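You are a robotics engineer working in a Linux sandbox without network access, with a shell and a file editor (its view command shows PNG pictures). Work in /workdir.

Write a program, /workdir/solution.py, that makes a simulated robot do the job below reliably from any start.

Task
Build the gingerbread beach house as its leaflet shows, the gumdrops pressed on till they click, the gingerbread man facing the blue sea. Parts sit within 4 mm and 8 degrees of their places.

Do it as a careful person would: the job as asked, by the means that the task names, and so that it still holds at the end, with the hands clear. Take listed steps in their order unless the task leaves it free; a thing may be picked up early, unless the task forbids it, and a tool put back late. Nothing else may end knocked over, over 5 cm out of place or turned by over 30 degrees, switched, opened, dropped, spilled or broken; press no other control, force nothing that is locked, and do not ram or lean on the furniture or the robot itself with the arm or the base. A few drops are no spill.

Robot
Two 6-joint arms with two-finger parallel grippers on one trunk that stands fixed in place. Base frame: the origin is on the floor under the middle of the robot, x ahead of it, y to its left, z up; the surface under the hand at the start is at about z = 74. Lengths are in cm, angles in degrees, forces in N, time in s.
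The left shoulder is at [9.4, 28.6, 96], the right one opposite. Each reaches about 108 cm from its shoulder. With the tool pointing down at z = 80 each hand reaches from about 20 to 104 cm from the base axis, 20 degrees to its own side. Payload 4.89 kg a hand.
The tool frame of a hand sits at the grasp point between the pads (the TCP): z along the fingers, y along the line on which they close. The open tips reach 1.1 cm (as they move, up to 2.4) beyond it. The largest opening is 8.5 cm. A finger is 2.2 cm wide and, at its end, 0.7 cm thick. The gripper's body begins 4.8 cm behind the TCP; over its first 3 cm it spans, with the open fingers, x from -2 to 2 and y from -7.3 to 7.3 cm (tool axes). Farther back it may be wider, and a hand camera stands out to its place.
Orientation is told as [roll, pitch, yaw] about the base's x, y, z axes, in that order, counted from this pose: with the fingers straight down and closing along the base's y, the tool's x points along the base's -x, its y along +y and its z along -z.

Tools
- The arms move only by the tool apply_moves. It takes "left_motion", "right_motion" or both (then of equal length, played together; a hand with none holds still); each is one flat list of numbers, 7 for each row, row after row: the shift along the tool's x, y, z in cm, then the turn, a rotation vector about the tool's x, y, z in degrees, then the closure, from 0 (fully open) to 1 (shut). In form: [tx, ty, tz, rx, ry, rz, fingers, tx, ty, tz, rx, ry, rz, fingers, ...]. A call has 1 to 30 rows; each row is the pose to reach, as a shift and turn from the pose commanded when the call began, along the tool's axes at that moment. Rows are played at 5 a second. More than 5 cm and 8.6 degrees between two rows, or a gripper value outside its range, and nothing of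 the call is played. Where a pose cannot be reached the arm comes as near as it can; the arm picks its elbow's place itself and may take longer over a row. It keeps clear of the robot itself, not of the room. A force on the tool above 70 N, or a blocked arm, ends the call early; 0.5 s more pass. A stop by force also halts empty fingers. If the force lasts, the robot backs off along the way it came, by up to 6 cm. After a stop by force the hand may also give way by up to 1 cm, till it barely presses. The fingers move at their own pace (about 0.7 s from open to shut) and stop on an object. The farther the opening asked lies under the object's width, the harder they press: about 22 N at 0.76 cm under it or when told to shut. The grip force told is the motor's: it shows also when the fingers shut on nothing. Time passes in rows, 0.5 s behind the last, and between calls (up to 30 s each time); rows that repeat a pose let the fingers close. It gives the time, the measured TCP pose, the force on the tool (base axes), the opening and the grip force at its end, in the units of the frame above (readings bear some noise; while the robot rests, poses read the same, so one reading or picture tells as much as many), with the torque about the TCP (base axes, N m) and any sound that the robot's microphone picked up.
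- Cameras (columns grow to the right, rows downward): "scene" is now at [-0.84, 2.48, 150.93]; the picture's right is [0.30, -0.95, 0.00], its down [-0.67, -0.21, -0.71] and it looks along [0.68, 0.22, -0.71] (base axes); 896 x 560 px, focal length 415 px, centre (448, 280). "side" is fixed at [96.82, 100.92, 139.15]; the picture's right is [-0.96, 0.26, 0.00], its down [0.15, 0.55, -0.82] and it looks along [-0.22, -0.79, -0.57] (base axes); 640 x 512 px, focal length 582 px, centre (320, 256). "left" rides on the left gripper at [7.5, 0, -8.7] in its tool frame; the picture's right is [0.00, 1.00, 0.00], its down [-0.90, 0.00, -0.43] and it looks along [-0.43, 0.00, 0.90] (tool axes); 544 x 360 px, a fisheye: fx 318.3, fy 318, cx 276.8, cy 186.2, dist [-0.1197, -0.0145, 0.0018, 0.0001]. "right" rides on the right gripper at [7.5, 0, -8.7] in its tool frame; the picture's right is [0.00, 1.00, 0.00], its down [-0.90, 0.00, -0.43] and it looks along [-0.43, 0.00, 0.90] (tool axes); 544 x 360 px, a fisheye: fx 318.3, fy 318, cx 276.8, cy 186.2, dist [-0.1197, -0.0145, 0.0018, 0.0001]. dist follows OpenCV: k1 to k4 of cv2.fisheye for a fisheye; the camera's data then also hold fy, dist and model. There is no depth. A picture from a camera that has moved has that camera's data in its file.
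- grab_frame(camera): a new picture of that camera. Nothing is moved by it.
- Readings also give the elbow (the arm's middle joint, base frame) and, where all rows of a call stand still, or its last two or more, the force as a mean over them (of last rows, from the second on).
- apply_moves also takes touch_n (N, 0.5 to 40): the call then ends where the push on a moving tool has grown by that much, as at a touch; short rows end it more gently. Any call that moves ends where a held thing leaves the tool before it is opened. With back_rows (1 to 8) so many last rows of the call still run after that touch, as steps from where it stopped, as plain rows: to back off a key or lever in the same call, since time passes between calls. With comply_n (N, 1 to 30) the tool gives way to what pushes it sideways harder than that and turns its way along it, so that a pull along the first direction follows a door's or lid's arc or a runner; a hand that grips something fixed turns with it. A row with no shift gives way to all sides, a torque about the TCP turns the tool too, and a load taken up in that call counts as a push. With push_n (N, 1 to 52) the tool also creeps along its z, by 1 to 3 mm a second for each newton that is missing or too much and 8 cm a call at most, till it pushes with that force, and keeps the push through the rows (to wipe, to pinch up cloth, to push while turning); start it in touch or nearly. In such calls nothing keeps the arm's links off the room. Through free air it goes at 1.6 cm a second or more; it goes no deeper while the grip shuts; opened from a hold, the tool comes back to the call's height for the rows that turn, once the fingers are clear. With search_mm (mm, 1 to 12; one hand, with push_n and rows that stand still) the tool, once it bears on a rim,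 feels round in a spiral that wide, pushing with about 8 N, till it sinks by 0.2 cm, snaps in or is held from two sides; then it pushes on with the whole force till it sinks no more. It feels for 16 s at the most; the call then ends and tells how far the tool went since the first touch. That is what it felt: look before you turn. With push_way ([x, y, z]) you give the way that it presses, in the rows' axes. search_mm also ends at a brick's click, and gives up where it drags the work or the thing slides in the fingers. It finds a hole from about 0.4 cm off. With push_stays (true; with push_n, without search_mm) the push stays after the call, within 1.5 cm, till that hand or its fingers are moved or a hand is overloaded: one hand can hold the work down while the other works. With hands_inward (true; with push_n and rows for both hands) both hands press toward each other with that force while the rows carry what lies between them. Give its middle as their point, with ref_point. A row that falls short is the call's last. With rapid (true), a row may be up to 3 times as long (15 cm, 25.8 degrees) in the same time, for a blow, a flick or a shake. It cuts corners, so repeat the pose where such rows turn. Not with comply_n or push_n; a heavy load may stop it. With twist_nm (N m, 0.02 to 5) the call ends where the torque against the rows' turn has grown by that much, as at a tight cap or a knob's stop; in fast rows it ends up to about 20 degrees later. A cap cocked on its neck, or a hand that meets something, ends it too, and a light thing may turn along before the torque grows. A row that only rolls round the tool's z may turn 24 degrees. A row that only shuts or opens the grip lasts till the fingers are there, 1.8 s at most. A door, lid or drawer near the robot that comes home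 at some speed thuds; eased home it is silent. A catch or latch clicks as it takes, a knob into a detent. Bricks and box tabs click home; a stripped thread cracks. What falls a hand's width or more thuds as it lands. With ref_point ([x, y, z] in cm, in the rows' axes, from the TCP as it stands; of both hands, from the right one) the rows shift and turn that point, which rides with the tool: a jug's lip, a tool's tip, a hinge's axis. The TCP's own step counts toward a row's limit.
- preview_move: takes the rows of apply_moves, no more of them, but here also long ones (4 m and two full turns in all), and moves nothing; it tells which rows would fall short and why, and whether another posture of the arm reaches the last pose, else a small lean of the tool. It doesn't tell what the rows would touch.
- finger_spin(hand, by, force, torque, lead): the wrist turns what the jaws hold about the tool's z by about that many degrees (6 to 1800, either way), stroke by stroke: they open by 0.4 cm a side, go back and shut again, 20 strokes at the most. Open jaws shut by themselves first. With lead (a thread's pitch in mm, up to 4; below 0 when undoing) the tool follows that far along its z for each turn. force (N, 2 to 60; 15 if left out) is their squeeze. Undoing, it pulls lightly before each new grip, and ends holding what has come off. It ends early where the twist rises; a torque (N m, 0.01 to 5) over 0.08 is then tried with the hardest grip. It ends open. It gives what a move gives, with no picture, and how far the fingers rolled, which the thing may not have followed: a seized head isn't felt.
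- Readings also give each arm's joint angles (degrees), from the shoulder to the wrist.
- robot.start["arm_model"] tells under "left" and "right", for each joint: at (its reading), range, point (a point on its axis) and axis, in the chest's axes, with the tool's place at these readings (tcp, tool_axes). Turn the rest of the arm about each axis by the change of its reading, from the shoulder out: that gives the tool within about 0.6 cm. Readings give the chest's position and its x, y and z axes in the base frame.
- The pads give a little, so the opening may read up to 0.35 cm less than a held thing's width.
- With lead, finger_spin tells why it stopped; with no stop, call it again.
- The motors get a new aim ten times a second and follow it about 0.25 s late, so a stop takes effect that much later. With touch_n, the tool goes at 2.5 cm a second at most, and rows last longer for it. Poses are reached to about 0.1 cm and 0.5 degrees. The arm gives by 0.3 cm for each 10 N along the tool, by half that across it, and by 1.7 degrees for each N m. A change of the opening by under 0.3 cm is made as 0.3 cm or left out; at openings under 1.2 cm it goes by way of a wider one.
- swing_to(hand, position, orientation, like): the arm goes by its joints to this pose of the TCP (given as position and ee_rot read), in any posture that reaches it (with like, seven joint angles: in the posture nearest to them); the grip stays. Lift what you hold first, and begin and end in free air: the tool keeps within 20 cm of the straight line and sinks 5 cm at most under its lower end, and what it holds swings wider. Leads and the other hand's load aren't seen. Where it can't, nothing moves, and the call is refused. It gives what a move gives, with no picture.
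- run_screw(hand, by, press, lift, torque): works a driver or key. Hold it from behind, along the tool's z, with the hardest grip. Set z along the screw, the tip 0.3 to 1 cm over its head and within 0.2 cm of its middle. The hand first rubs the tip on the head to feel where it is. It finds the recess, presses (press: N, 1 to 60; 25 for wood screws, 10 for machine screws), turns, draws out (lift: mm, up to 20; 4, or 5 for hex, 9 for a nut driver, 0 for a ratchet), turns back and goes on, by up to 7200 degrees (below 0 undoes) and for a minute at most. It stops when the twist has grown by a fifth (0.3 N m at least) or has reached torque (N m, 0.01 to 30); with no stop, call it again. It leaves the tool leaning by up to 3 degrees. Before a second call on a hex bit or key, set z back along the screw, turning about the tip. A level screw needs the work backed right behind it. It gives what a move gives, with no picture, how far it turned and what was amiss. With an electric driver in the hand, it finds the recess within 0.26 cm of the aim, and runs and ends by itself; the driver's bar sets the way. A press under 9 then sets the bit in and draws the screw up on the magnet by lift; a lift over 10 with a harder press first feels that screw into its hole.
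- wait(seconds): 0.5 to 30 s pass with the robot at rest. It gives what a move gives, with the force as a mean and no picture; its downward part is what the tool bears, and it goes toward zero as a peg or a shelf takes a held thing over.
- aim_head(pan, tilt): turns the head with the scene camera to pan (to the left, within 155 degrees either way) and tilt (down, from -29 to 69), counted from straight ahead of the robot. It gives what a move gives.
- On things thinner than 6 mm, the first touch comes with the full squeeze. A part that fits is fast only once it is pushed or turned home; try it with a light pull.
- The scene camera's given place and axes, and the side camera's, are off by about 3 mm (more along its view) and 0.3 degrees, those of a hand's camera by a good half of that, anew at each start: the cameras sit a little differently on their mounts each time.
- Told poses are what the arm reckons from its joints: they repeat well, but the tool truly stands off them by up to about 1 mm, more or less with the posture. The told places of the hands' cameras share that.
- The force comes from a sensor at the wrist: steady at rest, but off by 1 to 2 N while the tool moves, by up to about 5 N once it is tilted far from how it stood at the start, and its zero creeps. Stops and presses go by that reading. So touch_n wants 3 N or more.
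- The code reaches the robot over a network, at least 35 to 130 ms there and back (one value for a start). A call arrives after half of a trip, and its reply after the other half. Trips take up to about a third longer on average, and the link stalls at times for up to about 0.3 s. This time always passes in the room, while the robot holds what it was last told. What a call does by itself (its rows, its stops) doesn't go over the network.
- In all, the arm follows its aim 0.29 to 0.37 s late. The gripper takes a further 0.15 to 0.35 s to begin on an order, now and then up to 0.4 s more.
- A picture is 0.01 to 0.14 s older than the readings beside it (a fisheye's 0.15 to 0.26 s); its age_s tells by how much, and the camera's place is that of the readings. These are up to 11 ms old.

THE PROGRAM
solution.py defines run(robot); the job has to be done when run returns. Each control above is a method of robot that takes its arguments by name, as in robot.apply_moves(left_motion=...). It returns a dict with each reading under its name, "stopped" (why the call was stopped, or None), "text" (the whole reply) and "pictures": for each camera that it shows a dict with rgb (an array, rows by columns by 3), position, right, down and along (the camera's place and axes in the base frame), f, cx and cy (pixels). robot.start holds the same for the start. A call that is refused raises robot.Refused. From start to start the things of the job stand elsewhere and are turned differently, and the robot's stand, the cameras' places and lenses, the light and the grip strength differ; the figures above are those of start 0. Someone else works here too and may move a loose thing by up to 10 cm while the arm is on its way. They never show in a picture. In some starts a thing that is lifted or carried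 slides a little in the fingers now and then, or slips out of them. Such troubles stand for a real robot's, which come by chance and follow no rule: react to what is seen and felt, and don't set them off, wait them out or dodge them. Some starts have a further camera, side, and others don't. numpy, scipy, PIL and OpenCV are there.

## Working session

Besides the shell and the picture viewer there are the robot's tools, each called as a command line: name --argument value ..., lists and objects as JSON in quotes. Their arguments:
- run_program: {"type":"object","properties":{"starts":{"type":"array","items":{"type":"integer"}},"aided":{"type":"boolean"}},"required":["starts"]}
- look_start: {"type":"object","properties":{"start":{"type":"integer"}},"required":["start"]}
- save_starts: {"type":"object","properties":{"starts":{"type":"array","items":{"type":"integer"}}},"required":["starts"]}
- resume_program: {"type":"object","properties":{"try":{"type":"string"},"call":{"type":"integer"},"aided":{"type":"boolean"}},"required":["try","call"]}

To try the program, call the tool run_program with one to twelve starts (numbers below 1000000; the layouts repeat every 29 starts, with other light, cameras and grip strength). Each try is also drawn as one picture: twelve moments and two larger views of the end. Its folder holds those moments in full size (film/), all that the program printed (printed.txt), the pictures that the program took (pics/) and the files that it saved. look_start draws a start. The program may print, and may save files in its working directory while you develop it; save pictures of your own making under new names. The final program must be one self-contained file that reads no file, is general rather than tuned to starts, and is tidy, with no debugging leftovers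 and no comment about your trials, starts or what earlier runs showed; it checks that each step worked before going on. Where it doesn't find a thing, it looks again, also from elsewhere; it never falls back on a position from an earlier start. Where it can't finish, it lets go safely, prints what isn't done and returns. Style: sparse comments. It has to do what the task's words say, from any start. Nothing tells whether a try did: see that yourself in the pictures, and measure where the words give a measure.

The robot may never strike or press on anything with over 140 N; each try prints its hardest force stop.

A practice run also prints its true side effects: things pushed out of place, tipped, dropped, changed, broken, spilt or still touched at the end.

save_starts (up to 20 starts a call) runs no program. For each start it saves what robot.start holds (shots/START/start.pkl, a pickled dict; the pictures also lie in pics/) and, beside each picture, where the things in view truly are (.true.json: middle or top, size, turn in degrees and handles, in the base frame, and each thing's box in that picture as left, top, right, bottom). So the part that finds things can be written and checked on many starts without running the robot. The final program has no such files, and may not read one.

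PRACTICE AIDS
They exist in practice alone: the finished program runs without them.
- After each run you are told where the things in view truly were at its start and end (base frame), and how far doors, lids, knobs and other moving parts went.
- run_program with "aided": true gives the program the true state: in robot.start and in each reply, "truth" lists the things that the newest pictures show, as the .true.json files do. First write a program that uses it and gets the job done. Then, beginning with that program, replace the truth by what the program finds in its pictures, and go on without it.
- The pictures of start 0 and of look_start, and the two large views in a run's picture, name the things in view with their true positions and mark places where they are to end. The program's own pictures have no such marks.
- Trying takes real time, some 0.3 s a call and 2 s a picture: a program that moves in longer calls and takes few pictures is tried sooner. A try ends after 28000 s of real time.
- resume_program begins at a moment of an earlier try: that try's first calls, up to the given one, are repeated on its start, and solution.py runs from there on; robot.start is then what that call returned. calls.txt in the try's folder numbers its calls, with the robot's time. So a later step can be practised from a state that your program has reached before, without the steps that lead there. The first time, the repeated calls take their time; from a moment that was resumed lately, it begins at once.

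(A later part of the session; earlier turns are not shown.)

```bash
cd /workdir; grep -E "^(found (red|green)|sightings (red|green))" runs/021_start198/log.txt | cut -c1-140 | head; grep -E "^found (red|green)" runs/021_start200/log.txt; cat exp/t8.py; sed -n 1,40p exp/common.py; ls runs/021_start198/pics | head -5
```

```text
sightings red gumdrop [(0.48, 0.77), (0.61, 0.92)]
found red gumdrop 0.92 [24.08,-0.03,74.96] -134.99 0.0
found red gumdrop 0.77 [-13.07,-18.83,74.74] -134.88 0.0
sightings green gumdrop [(0.4, 0.84), (0.4, 0.86)]
found green gumdrop 0.86 [22.67,-16.31,74.97] -134.9 0.0
found green gumdrop 0.84 [28.69,-2.52,74.96] -135.06 0.0
sightings red gumdrop [(0.63, 0.88), (0.65, 0.92), (0.28, 0.92), (0.19, 0.92), (0.07, 0.77)]
sightings green gumdrop [(0.51, 0.8), (0.5, 0.8), (0.44, 0.8), (0.32, 0.74), (0.17, 0.58), (0.28, 0.79), (0.07, 0.46)]
found red gumdrop 0.93 [22.94,4.72,74.99] -134.93 0.0
found red gumdrop 0.91 [-9.6,-19.0,75.16] 161.12 68.06
found green gumdrop 0.88 [19.05,3.82,74.97] -135.02 0.0
found green gumdrop 0.89 [14.73,9.21,74.98] -135.14 0.0
from off import *
import re
KIND={s.kind.name:s.kind for s in STEPS}
def loadrun(run):
    L=open(run+'/log.txt').read().split('\n');b=[l for l in L if l.startswith('board [')][0].split();B=frame(eval(b[1]),float(b[2]))
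    V=[View(cm.pic(run,n)) for n in range(2,9)]
    X=apply(B,np.insert(np.mgrid[-3:3:0.5,-3:3:0.5].reshape(2,-1).T,2,0,1));bal=SAND/np.median([pick(w.rgb,w.project(X)) for w in V],axis=(0,1,2))
    for w in V: w.rgb*=bal;w.hide_fingers(w.told@inverse(MOUNT0),8.5)
    B,fix,_=calibrate(B,V)
    def view(n,width):
        w=View(cm.pic(run,n),bal);w.pose=w.told@fix;w.tool=w.told@inverse(MOUNT0);w.hide_fingers(w.tool,width);return w
    return L,B,view
def blocks(L): return ['STEP '+b for b in '\n'.join(L).split('\nSTEP ')[1:]]
def pics(blk): return list(map(int,re.findall(r'pic left (\d+)',blk)))
000_left.json
000_left.png
000_right.json
000_right.png
000_scene.jsonsed: can't read exp/common.py: No such file or directory
```

```bash
cd /workdir; cat exp/off.py; cat common.py | head -50; cat exp/r.sh
```

```text
import sys,pickle,glob,json,time;sys.path.insert(0,'/workdir')
import common as cm
from common import kit,unkit,load,tile,save
from sol import *
np.set_printoptions(suppress=True,linewidth=200)
MOUNT0=frame((7.51,0,-8.75));MOUNT0[:3,:3]=np.array([[0,1,0],[-.9026,0,-.4305],[-.4305,0,.9026]]).T
def truth(s):
    T={}
    for f in glob.glob(f'shots/{s%29}/pics/*.true.json'):
        for t in json.load(open(f))['things']: T[(t['name'],tuple(t['centre']))]=t
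    return list(T.values())
def views(run,B,opening=8.5):
    P=load(run);V=[View(p) for p in P]
    X=apply(B,np.array([[x,y,0] for x in np.linspace(-3,3,7) for y in np.linspace(-3,3,7)]))
    ref=np.median(np.concatenate([pick(v.rgb,v.project(X))[:,0] for v in V[-7:]]),0)
    V=[View(p,SAND/ref) for p in P]
    for v in V: v.hide_fingers(v.told@inverse(MOUNT0),opening)
    return V
def draw(v,items,half=None,scale=3,reach=.2):
    im=np.clip(v.rgb,0,255).astype(np.uint8);im[v.usable==0]=im[v.usable==0]//2+30
    im=cv2.resize(im,None,fx=scale,fy=scale,interpolation=cv2.INTER_CUBIC)
    for shapes,T in items:
        X,m,s,w,bl=edge_offsets(v,shapes,T,reach)
        if not len(X): continue
        for a,b,k,z in zip(v.project(X),v.project(X+m*s[:,None]),w,bl):
            cv2.circle(im,tuple(np.round((a+.5)*scale-.5).astype(int).tolist()),1,(255,0,255) if k>0 else (255,255,255) if z else (0,0,255),-1)
            if k>0: cv2.circle(im,tuple(np.round((b+.5)*scale-.5).astype(int).tolist()),1,(0,255,255),-1)
    if half:
        c=(v.project(items[0][1][:3,3]+[0,0,half[1]])+.5)*scale;im=cv2.getRectSubPix(im,(half[0]*2,half[0]*2),tuple(c.tolist()))
    return im
import numpy as np, cv2, pickle, json, glob
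def project(p,X):
    X=np.asarray(X,float)-np.asarray(p['position'])
    x=X@np.asarray(p['right']);y=X@np.asarray(p['down']);z=X@np.asarray(p['along'])
    if p.get('model')=='fisheye':
        r=np.hypot(x,y);t=np.arctan2(r,z);k=p['dist'];t2=t*t
        s=t*(1+t2*(k[0]+t2*(k[1]+t2*(k[2]+t2*k[3]))))/np.maximum(r,1e-9)
        return np.stack([p['f']*x*s+p['cx'],p['fy']*y*s+p['cy']],-1)
    return np.stack([p['f']*x/z+p['cx'],p['f']*y/z+p['cy']],-1)
def ortho(p,c,yaw,w,h,z,res):
    a=np.radians(yaw);u=np.array([np.cos(a),np.sin(a),0]);v=np.array([-np.sin(a),np.cos(a),0])
    i,j=np.meshgrid(np.arange(int(w*res)),np.arange(int(h*res)))
    X=np.array([c[0],c[1],z])+((i+.5)/res-w/2)[...,None]*u+(h/2-(j+.5)/res)[...,None]*v
    m=project(p,X).astype(np.float32)
    return cv2.remap(p['rgb'],m[...,0],m[...,1],cv2.INTER_CUBIC)
def start(s): return pickle.load(open(f'shots/{s}/start.pkl','rb'))
def save(n,im): cv2.imwrite(n,im[...,::-1])
from scipy.spatial.transform import Rotation as Rot
R0=np.diag([-1.,1,-1])
def rot(v): return Rot.from_rotvec(np.asarray(v,float),degrees=True).as_matrix()
def rotvec(R): return Rot.from_matrix(R).as_rotvec(degrees=True)
def rz(a): return rot([0,0,a])
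def tool(yaw,tilt=0): return rz(yaw)@rot([0,-tilt,0])@R0
def kit(u,v,z):
    k=np.sqrt(.5);return np.array([80-k*u+k*v,25-k*u-k*v,z])
def unkit(X):
    k=np.sqrt(.5);X=np.asarray(X,float);return np.stack([-k*(X[...,0]-80)-k*(X[...,1]-25),k*(X[...,0]-80)-k*(X[...,1]-25),X[...,2]],-1)
def camR(p):
    M=np.stack([p['right'],p['down'],p['along']],1);U,_,V=np.linalg.svd(M);return U@V
def plane(p,o,a,b,w,h,res):
    i,j=np.meshgrid(np.arange(int(w*res)),np.arange(int(h*res)))
    X=np.asarray(o,float)+((i+.5)/res-w/2)[...,None]*np.asarray(a)+(h/2-(j+.5)/res)[...,None]*np.asarray(b)
    m=project(p,X).astype(np.float32)
    return cv2.remap(np.ascontiguousarray(p['rgb']),m[...,0],m[...,1],cv2.INTER_CUBIC)
def grid(im,w,h,res,step=1.0):
    im=im.copy();o=im.copy()
    for x in np.arange(-np.floor(w/2/step)*step,w/2,step):
        c=int(round((x+w/2)*res));cv2.line(o,(c,0),(c,im.shape[0]),(0,255,255),1);cv2.putText(im,f'{x:g}',(c+2,12),0,.4,(255,0,255),1)
    for y in np.arange(-np.floor(h/2/step)*step,h/2,step):
        c=int(round((h/2-y)*res));cv2.line(o,(0,c),(im.shape[1],c),(0,255,255),1);cv2.putText(im,f'{y:g}',(2,c-2),0,.4,(255,0,255),1)
    return cv2.addWeighted(im,.7,o,.3,0)
def corr(p,c):
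    R=camR(p);q=dict(p);q['position']=p['position']+R@c[:3];R=R@rot(c[3:6]);q['right'],q['down'],q['along']=R.T;return q
U=kit(1,0,0)-kit(0,0,0);V=kit(0,1,0)-kit(0,0,0);Z=np.array([0,0,1.])
def load(run,cam='left',skip=True):
    out=[]
    for f in sorted(glob.glob(f'{run}/pics/*_{cam}.json')):
        if skip and f.split('/')[-1].startswith('000_'): continue
        p={k:(np.array(v) if isinstance(v,list) else v) for k,v in json.load(open(f)).items()}
        p['rgb']=cv2.imread(f[:-5]+'.png')[...,::-1].copy();p['file']=f;out.append(p)
#!/bin/bash
cd /workdir; f=$1; shift; PYTHONPATH=/workdir:/workdir/exp:$PYTHONPATH python3 exp/$f.py "$@"
```

```bash
cd /workdir && wc -l src/*.py && cat build.py && cat src/00_geom.py src/10_models.py
```

```text
   84 src/00_geom.py
  224 src/10_models.py
  173 src/20_motion.py
  345 src/30_vision.py
  135 src/40_plan.py
  256 src/50_task.py
  484 src/60_build.py
 1701 total
import sys,glob
# usage: build.py [extra files...]; 'upto=NN' limits the modules
upto=99;extra=[];out='solution.py'
for a in sys.argv[1:]:
    if a.startswith('upto='): upto=int(a[5:])
    elif a.startswith('out='): out=a[4:]
    else: extra.append(a)
fs=[f for f in sorted(glob.glob('src/[0-9]*.py')) if int(f[4:6])<=upto]
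open(out,'w').write((''.join(open(f).read() for f in fs+extra)).rstrip()+'\n')
"""Builds the gingerbread beach house with the left arm, guided by that hand's camera."""
import copy
import itertools
from collections import Counter
from contextlib import suppress

import cv2
import numpy as np
from scipy import ndimage
from scipy.spatial import cKDTree
from scipy.spatial.transform import Rotation


class Setback(Exception):
    """Something went wrong that a new try may put right."""


class Trouble(Exception):
    """The job cannot go on."""


# ---------------------------------------------------------------- geometry (cm, degrees, 4x4 poses)

UP = np.array([0.0, 0.0, 1.0])
DOWNWARD = np.diag([-1.0, 1.0, -1.0, 1.0])


def frame(at=(0, 0, 0), yaw=0.0, pitch=0.0, roll=0.0):
    pose = np.eye(4)
    pose[:3, :3] = Rotation.from_euler("xyz", [roll, pitch, yaw], degrees=True).as_matrix()
    pose[:3, 3] = at
    return pose


def twist(vector):
    """The pose of a shift (cm) followed by a rotation vector (radians)."""
    pose = np.eye(4)
    pose[:3, :3] = Rotation.from_rotvec(vector[3:6]).as_matrix()
    pose[:3, 3] = vector[:3]
    return pose


def inverse(pose):
    return np.linalg.inv(pose)


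def apply(pose, points):
    return np.asarray(points) @ pose[:3, :3].T + pose[:3, 3]


def shifted(pose, by):
    pose = pose.copy()
    pose[:3, 3] += by
    return pose


def unit(vectors):
    return vectors / np.maximum(np.linalg.norm(vectors, axis=-1, keepdims=True), 1e-9)


def rotation_vector(pose):
    return Rotation.from_matrix(pose[:3, :3]).as_rotvec(degrees=True)


def difference(a, b):
    """Distance and angle between two poses."""
    step = inverse(a) @ b
    return np.linalg.norm(step[:3, 3]), np.linalg.norm(rotation_vector(step))


def heading(pose):
    return np.degrees(np.arctan2(pose[1, 0], pose[0, 0]))


def leaning(pose):
    """Angle between the pose's z axis and the vertical line."""
    return np.degrees(np.arccos(min(abs(pose[2, 2]), 1.0)))


def tool(at, yaw, tilt=0.0):
    """A tool pose whose fingers point down, leaning by tilt toward the direction yaw."""
    return frame(at, yaw, -tilt) @ DOWNWARD


# ---------------------------------------------------------------- the kit


class Prism:
    """A solid between two rings of corners."""

    def __init__(self, first, second, colour):
        self.rings = np.array([first, second], float)
        self.colour = colour
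        a, b = self.rings
        cap = unit(np.cross(a, np.roll(a, -1, 0)).sum(0))
        if cap @ (b - a).mean(0) < 0:
            self.rings, cap = self.rings[:, ::-1], -cap
        a, b = self.rings
        self.cap = cap
        self.sides = unit(np.cross(np.roll(a, -1, 0) - a, b - a))

    def contour(self, eye, spacing):
        """Points of the outline as seen from eye, with the edge's direction and its outward side."""
        a, b = self.rings
        sides, before = self.sides, np.roll(self.sides, 1, 0)
        front = ((eye - a) * sides).sum(1) > 0
        edges = [(a, b, sides + before, front != np.roll(front, 1))]
        for ring, cap in ((a, -self.cap), (b, self.cap)):
            edges.append((ring, np.roll(ring, -1, 0), sides + cap, front != ((eye - ring[0]) @ cap > 0)))
        start, end, out = (np.concatenate([edge[i][edge[3]] for edge in edges]) for i in range(3))
        return along_edges(start, end, out, spacing)

    def surface(self, spacing):
        a, b = (along_outline(ring, self.rings[0], spacing) for ring in self.rings)
        levels = np.linspace(0, 1, int(np.linalg.norm(b[0] - a[0]) / spacing) + 2)
        points = [a + (b - a) * level for level in levels]
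        across = unit(a[1] - a[0])
        axes = np.array([across, np.cross(self.cap, across)])
        for ring in self.rings:
            flat = (ring - ring.mean(0)) @ axes.T
            grid = itertools.product(*(np.arange(lo, hi, spacing) for lo, hi in zip(flat.min(0), flat.max(0))))
            inside = [p for p in grid if cv2.pointPolygonTest(flat.astype(np.float32), p, True) > 0.1]
            points.append(np.reshape(inside, (-1, 2)) @ axes + ring.mean(0))
        return np.concatenate(points)


class Dome:
    """A convex round solid, from the (radius, height) of its rings."""

    def __init__(self, profile, colour):
        self.colour = colour
        self.layers = [upright(circle(r), z, top, colour, narrow / r) for (r, z), (narrow, top) in zip(profile, profile[1:])]
        self.corners = np.concatenate([np.insert(circle(r), 2, z, 1) for r, z in profile])

    def contour(self, eye, spacing):
        rays = self.corners - eye
        axes = np.linalg.svd(rays.mean(0)[None])[2]
        flat = rays @ axes[1:].T / (rays @ axes[:1].T)
        ring = self.corners[cv2.convexHull(flat.astype(np.float32), returnPoints=False)[:, 0]]
        return along_edges(ring, np.roll(ring, -1, 0), ring - self.corners.mean(0), 2 * spacing)

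    def surface(self, spacing):
        return np.concatenate([layer.surface(spacing) for layer in self.layers])


class Opening:
    """The rim of a hole or slot in a level face, seen from above."""

    colour = "shade"

    def __init__(self, outline, height):
        self.ring = np.insert(outline, 2, height, 1)

    def contour(self, eye, spacing):
        ring = self.ring if unit(eye - self.ring[0])[2] > 0.3 else self.ring[:0]
        ahead = np.roll(ring, -1, 0)
        return along_edges(ring, ahead, np.cross(ahead - ring, UP), spacing)


def along_edges(start, end, out, spacing):
    counts = np.ceil(np.linalg.norm(end - start, axis=1) / spacing).astype(int)
    edge = np.repeat(np.arange(len(counts)), counts)
    share = (np.arange(len(edge)) - (np.cumsum(counts) - counts)[edge] + 0.5) / counts[edge]
    return start[edge] + (end - start)[edge] * share[:, None], unit(end - start)[edge], out[edge]


def along_outline(ring, gauge, spacing):
    counts = np.ceil(np.linalg.norm(np.roll(gauge, -1, 0) - gauge, axis=1) / spacing).astype(int)
    return np.concatenate([np.linspace(p, q, n, endpoint=False) for p, q, n in zip(ring, np.roll(ring, -1, 0), counts)])


def circle(radius, at=(0, 0), corners=20):
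    angles = np.linspace(0, 2 * np.pi, corners, endpoint=False)
    return np.c_[np.cos(angles), np.sin(angles)] * radius + at


def rectangle(length, width, at=(0, 0)):
    return np.array([[1, 1], [-1, 1], [-1, -1], [1, -1]]) * [length / 2, width / 2] + at


def upright(outline, bottom, top, colour, taper=1.0):
    return Prism(np.insert(outline, 2, bottom, 1), np.insert(outline * taper, 2, top, 1), colour)


def cookie(half, colour):
    """A flat cookie in the x-z plane, from the right half of its outline."""
    half = np.array(half, float)
    outline = np.concatenate([half, (half[half[:, 0] > 0] * [-1, 1])[::-1]])
    return Prism(np.insert(outline, 1, -0.3, 1), np.insert(outline, 1, 0.3, 1), colour)


class Kind:
    """A sort of part: its solids, its symmetry about z (0: round) and how it is gripped.

    widths maps the gripping directions to the width there (None: any direction); the pads
    cover the heights band; squeeze is how far under the width the fingers are sent; stand
    is its origin's height over the mat in the kit; cuts are the heights it is known by.
    Once it has fallen over: spans lists (x, z, yaw, width) for gripping it from above; flank is
    the height at which a round one is gripped to stand it up; wing is the (x, z, tilt) at which
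    the other hand holds a flat one meanwhile.
    """

    def __init__(self, name, solids, symmetry, widths, band, squeeze, stand, cuts, openings=(), holder=None,
                 spans=(), flank=None, wing=None):
        self.name, self.solids, self.symmetry = name, solids, symmetry
        self.widths, self.band, self.squeeze = widths, band, squeeze
        self.stand, self.cuts, self.spans, self.flank, self.wing = stand, cuts, spans, flank, wing
        self.holder = holder and upright(rectangle(*holder), -stand, HOLDER - stand, "white").surface(0.4)
        self.openings = list(openings)
        self.shapes = solids + self.openings
        self.cloud = np.concatenate([solid.surface(0.4) for solid in solids])
        low, high = self.cloud.min(0), self.cloud.max(0)
        self.middle, self.top, self.girth = (low + high) / 2, high[2], high[1]

    def rests(self):
        """The ways it can rest on level ground, outside a holder."""
        standing, lying = frame((0, 0, -self.cloud[:, 2].min())), frame((0, 0, self.girth), roll=90) @ frame(-self.middle)
        return [lying] if self.wing else [standing, lying] if self.flank else [standing]


class Step:
    """A step of the leaflet: a part's place on the board and the kind of part that carries it.

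    drop is how far over its place the fingers may have to let it go; rim is how far over
    that height the part meets its hole or pin (0: it just rests there).
    """

    def __init__(self, kind, place, base, rim, drop=0.0):
        self.kind, self.place, self.base, self.rim, self.drop = kind, place, base, rim, drop


def leaves():
    blade = np.array([[0.8, 0.3], [0.8, -0.3], [2.0, -0.8], [3.3, 0.0], [2.0, 0.8]])
    return [upright(blade @ frame(yaw=60 * i)[:2, :2].T, 0, 0.45, "green") for i in range(6)]


def gumdrop(colour):
    solids = [Dome([(0.86, 0), (0.845, 0.92), (0.7, 1.36), (0.41, 1.65)], colour)]
    spans = [(0, z, 0, 1.72) for z in (0.5, 1.1, -0.1)] + [(x, 0.82, 90, 1.65) for x in (0, -0.6, 0.6)]
    return Kind(colour + " gumdrop", solids, 0, {None: 1.75}, (0.25, 1.1), 0.42, 0.0, (0.5,), spans=spans, flank=1.82)


HOLDER, MAT = 1.15, 0.9
CORNERS = [(-5.7, 4.5), (-5.7, -4.5), (5.7, 4.5), (5.7, -4.5)]
FLAT = {0: 0.6, 180: 0.6}
STILT = Kind("stilt", [upright(circle(0.7), 0, 4.5, "candy"), upright(circle(0.275), 4.5, 6.0, "white")],
             0, {None: 1.4}, (2.3, 4.5), 0.55, 0.0, (3.2, 4.2), holder=(2.0, 2.0),
             spans=[(0, z, 0, 1.4) for z in (2.3, 1.2, 3.4, 0.2, 4.4)] + [(0, 3.0, 90, 6.0)], flank=4.1)
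DECK = Kind("deck", [upright(rectangle(14, 11.6), 0, 0.6, "brown"), upright(rectangle(2.8, 1.6), 0.6, 2.2, "dark")],
            2, {0: 1.6, 180: 1.6, 90: 2.8, 270: 2.8}, (0.85, 2.2), 0.35, 0.0, (0.5, 1.5),
            [Opening(circle(0.35, at, 12), 0.6) for at in CORNERS]
            + [Opening(rectangle(3.3, 0.68, (0, y)), 0.6) for y in (-2.8, 2.8)])
RED_DROP, GREEN_DROP = gumdrop("red"), gumdrop("green")
GABLE = Kind("gable", [cookie([(1.5, -0.9), (1.6, -0.6), (1.6, 0), (4.6, 0), (4.6, 2.4), (5.1, 4.6), (5.8, 5.3),
                               (5.45, 5.7), (5.05, 5.06), (3.5, 6.15), (3.5, 2.5), (2.85, 2.5), (2.85, 6.0),
                               (2.65, 6.75), (0, 8.6)], "brown")],
             2, FLAT, (5.8, 8.2), 0.45, 1.1, (0.9, 1.9, 3.4, 5.4, 6.9), holder=(7.0, 2.0),
             spans=[(0, -1.25, 0, 3.2)], wing=(-2.3, 2.8, 75))
WALL = Kind("wall", [cookie([(2.35, 0), (2.45, 0.5), (2.45, 2.5), (3.15, 2.5), (3.15, 0.5), (3.25, 0), (4.2, 0),
                             (4.2, 5.5)], "brown")],
            2, FLAT, (3.4, 5.5), 0.45, 0.0, (3.0, 4.0, 5.0), holder=(4.2, 2.0),
            spans=[(x, 2.75, 90, 5.5) for x in (0, -0.8, 0.8)], wing=(-2.6, 2.0, 75))
ROOF = Kind("roof", [upright(rectangle(8.8, 5.9), 0, 0.5, "iced"), upright(circle(0.8), 0.5, 1.9, "yellow")],
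            2, {None: 1.6}, (0.7, 1.9), 0.36, 0.0, (0.45, 1.3))
RIDGE = Kind("ridge", [Prism(np.insert(circle(0.45), 0, -4.4, 1), np.insert(circle(0.45), 0, 4.4, 1), "mint")],
             2, {0: 0.9, 180: 0.9}, (-0.5, 0.45), 0.28, 1.3, (0.0,), holder=(7.0, 1.8))
RIDGE.holder = RIDGE.holder[abs(RIDGE.holder[:, 0]) > 2.2]
TRUNK = Kind("palm trunk", [upright(circle(0.6), 0, 12.2, "bark"), upright(circle(0.275), 12.2, 13.4, "white")],
             0, {None: 1.2}, (8.8, 12.2), 0.42, 0.0, (3.0, 5.0, 8.0, 9.0, 11.0), holder=(1.9, 1.9),
             spans=[(0, z, 0, 1.2) for z in (6, 4, 8, 2, 10, 12)], flank=9.5)
PALM = Kind("palm top", leaves() + [upright(circle(0.87), 0, 1.5, "dark")], 6, {None: 1.7}, (0.65, 1.5), 0.35,
            0.0, (0.4, 1.3), [Opening(circle(0.35, corners=12), 1.5)])
MAN = Kind("gingerbread man", [cookie([(0.8, -0.9), (0.9, 0), (1.55, 0), (1.5, 0.5), (0.9, 2.3), (1.0, 2.7), (1.9, 2.65),
                                       (2.2, 3.0), (2.0, 3.55), (0.65, 3.95), (0.95, 4.4), (0.95, 4.95), (0.55, 5.45),
                                       (0, 5.6)], "brown")],
           1, FLAT, (3.2, 5.4), 0.45, 1.1, (0.9, 1.9, 3.2, 4.7), holder=(3.6, 1.9),
           spans=[(0, z, 0, 1.9) for z in (5.2, 5.5)], wing=(0.5, 0.5, 105))
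SURFBOARD = Kind("surfboard", [cookie([(0.65, 0), (0.85, 1.35), (1.15, 2.85), (1.3, 3.85), (1.2, 4.85), (0.95, 5.85),
                                       (0.5, 6.85), (0, 7.5)], "blue")],
                 2, FLAT, (4.6, 7.0), 0.45, 0.0, (2.0, 3.0, 4.0, 5.0), holder=(3.4, 1.9),
                 spans=[(0, z, 0, 2.6) for z in (4.5, 4.0)], wing=(0.5, 0.7, 110))

# The board's frame: under the middle of the house, on the sand; the sea lies toward -y.
PALM_HOLE, MAN_SLOT, SURF_SLOT = (12.6, 2.6), (13.4, -4.4), (9.6, -6.8)
SOCKET, FLOOR, APEX, PITCH = 1.2, 3.9, 12.5, 35.0
BOARD = Kind("board", [upright(rectangle(24.8, 14.2, (3.6, 0.9)), -1.6, 0, "sand"),
                       upright(rectangle(23.6, 2.0, (3.6, -7.4)), -1.6, 0, "blue")], 1, {}, None, 0, 1.6, (0.0,),
             [Opening(circle(0.74, at), 0) for at in CORNERS] + [Opening(circle(0.64, PALM_HOLE), 0)]
             + [Opening(rectangle(1.9, 0.68, MAN_SLOT), 0), Opening(rectangle(1.7, 0.68, SURF_SLOT), 0)])


def roof_place(side):
    return frame((0, 0, APEX), 90 * side) @ frame(roll=PITCH) @ frame((0, -3.2, 0))


STEPS = (
    [Step(STILT, frame((*at, -SOCKET)), BOARD, SOCKET) for at in CORNERS]
    + [Step(DECK, frame((0, 0, FLOOR - 0.6)), BOARD, 1.5)]
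    + [Step(RED_DROP if at[1] < 0 else GREEN_DROP, frame((*at, FLOOR)), DECK, 0.6, drop=0.3) for at in CORNERS]
    + [Step(GABLE, frame((0, y, FLOOR)), DECK, 0.9) for y in (2.8, -2.8)]
    + [Step(WALL, frame((x, 0, FLOOR), 90), DECK, 6.6) for x in (-3.2, 3.2)]
    + [Step(ROOF, roof_place(side), DECK, 0) for side in (-1, 1)]
    + [Step(RIDGE, frame((0, 0, APEX + 0.5), 90), DECK, 0, drop=0.65)]
    + [Step(TRUNK, frame((*PALM_HOLE, -SOCKET)), BOARD, SOCKET), Step(PALM, frame((*PALM_HOLE, 11.0), 30), TRUNK, 1.2)]
    + [Step(MAN, frame((*MAN_SLOT, 0)), BOARD, 0.9), Step(SURFBOARD, frame((*SURF_SLOT, -SOCKET)), BOARD, SOCKET)]
)
```

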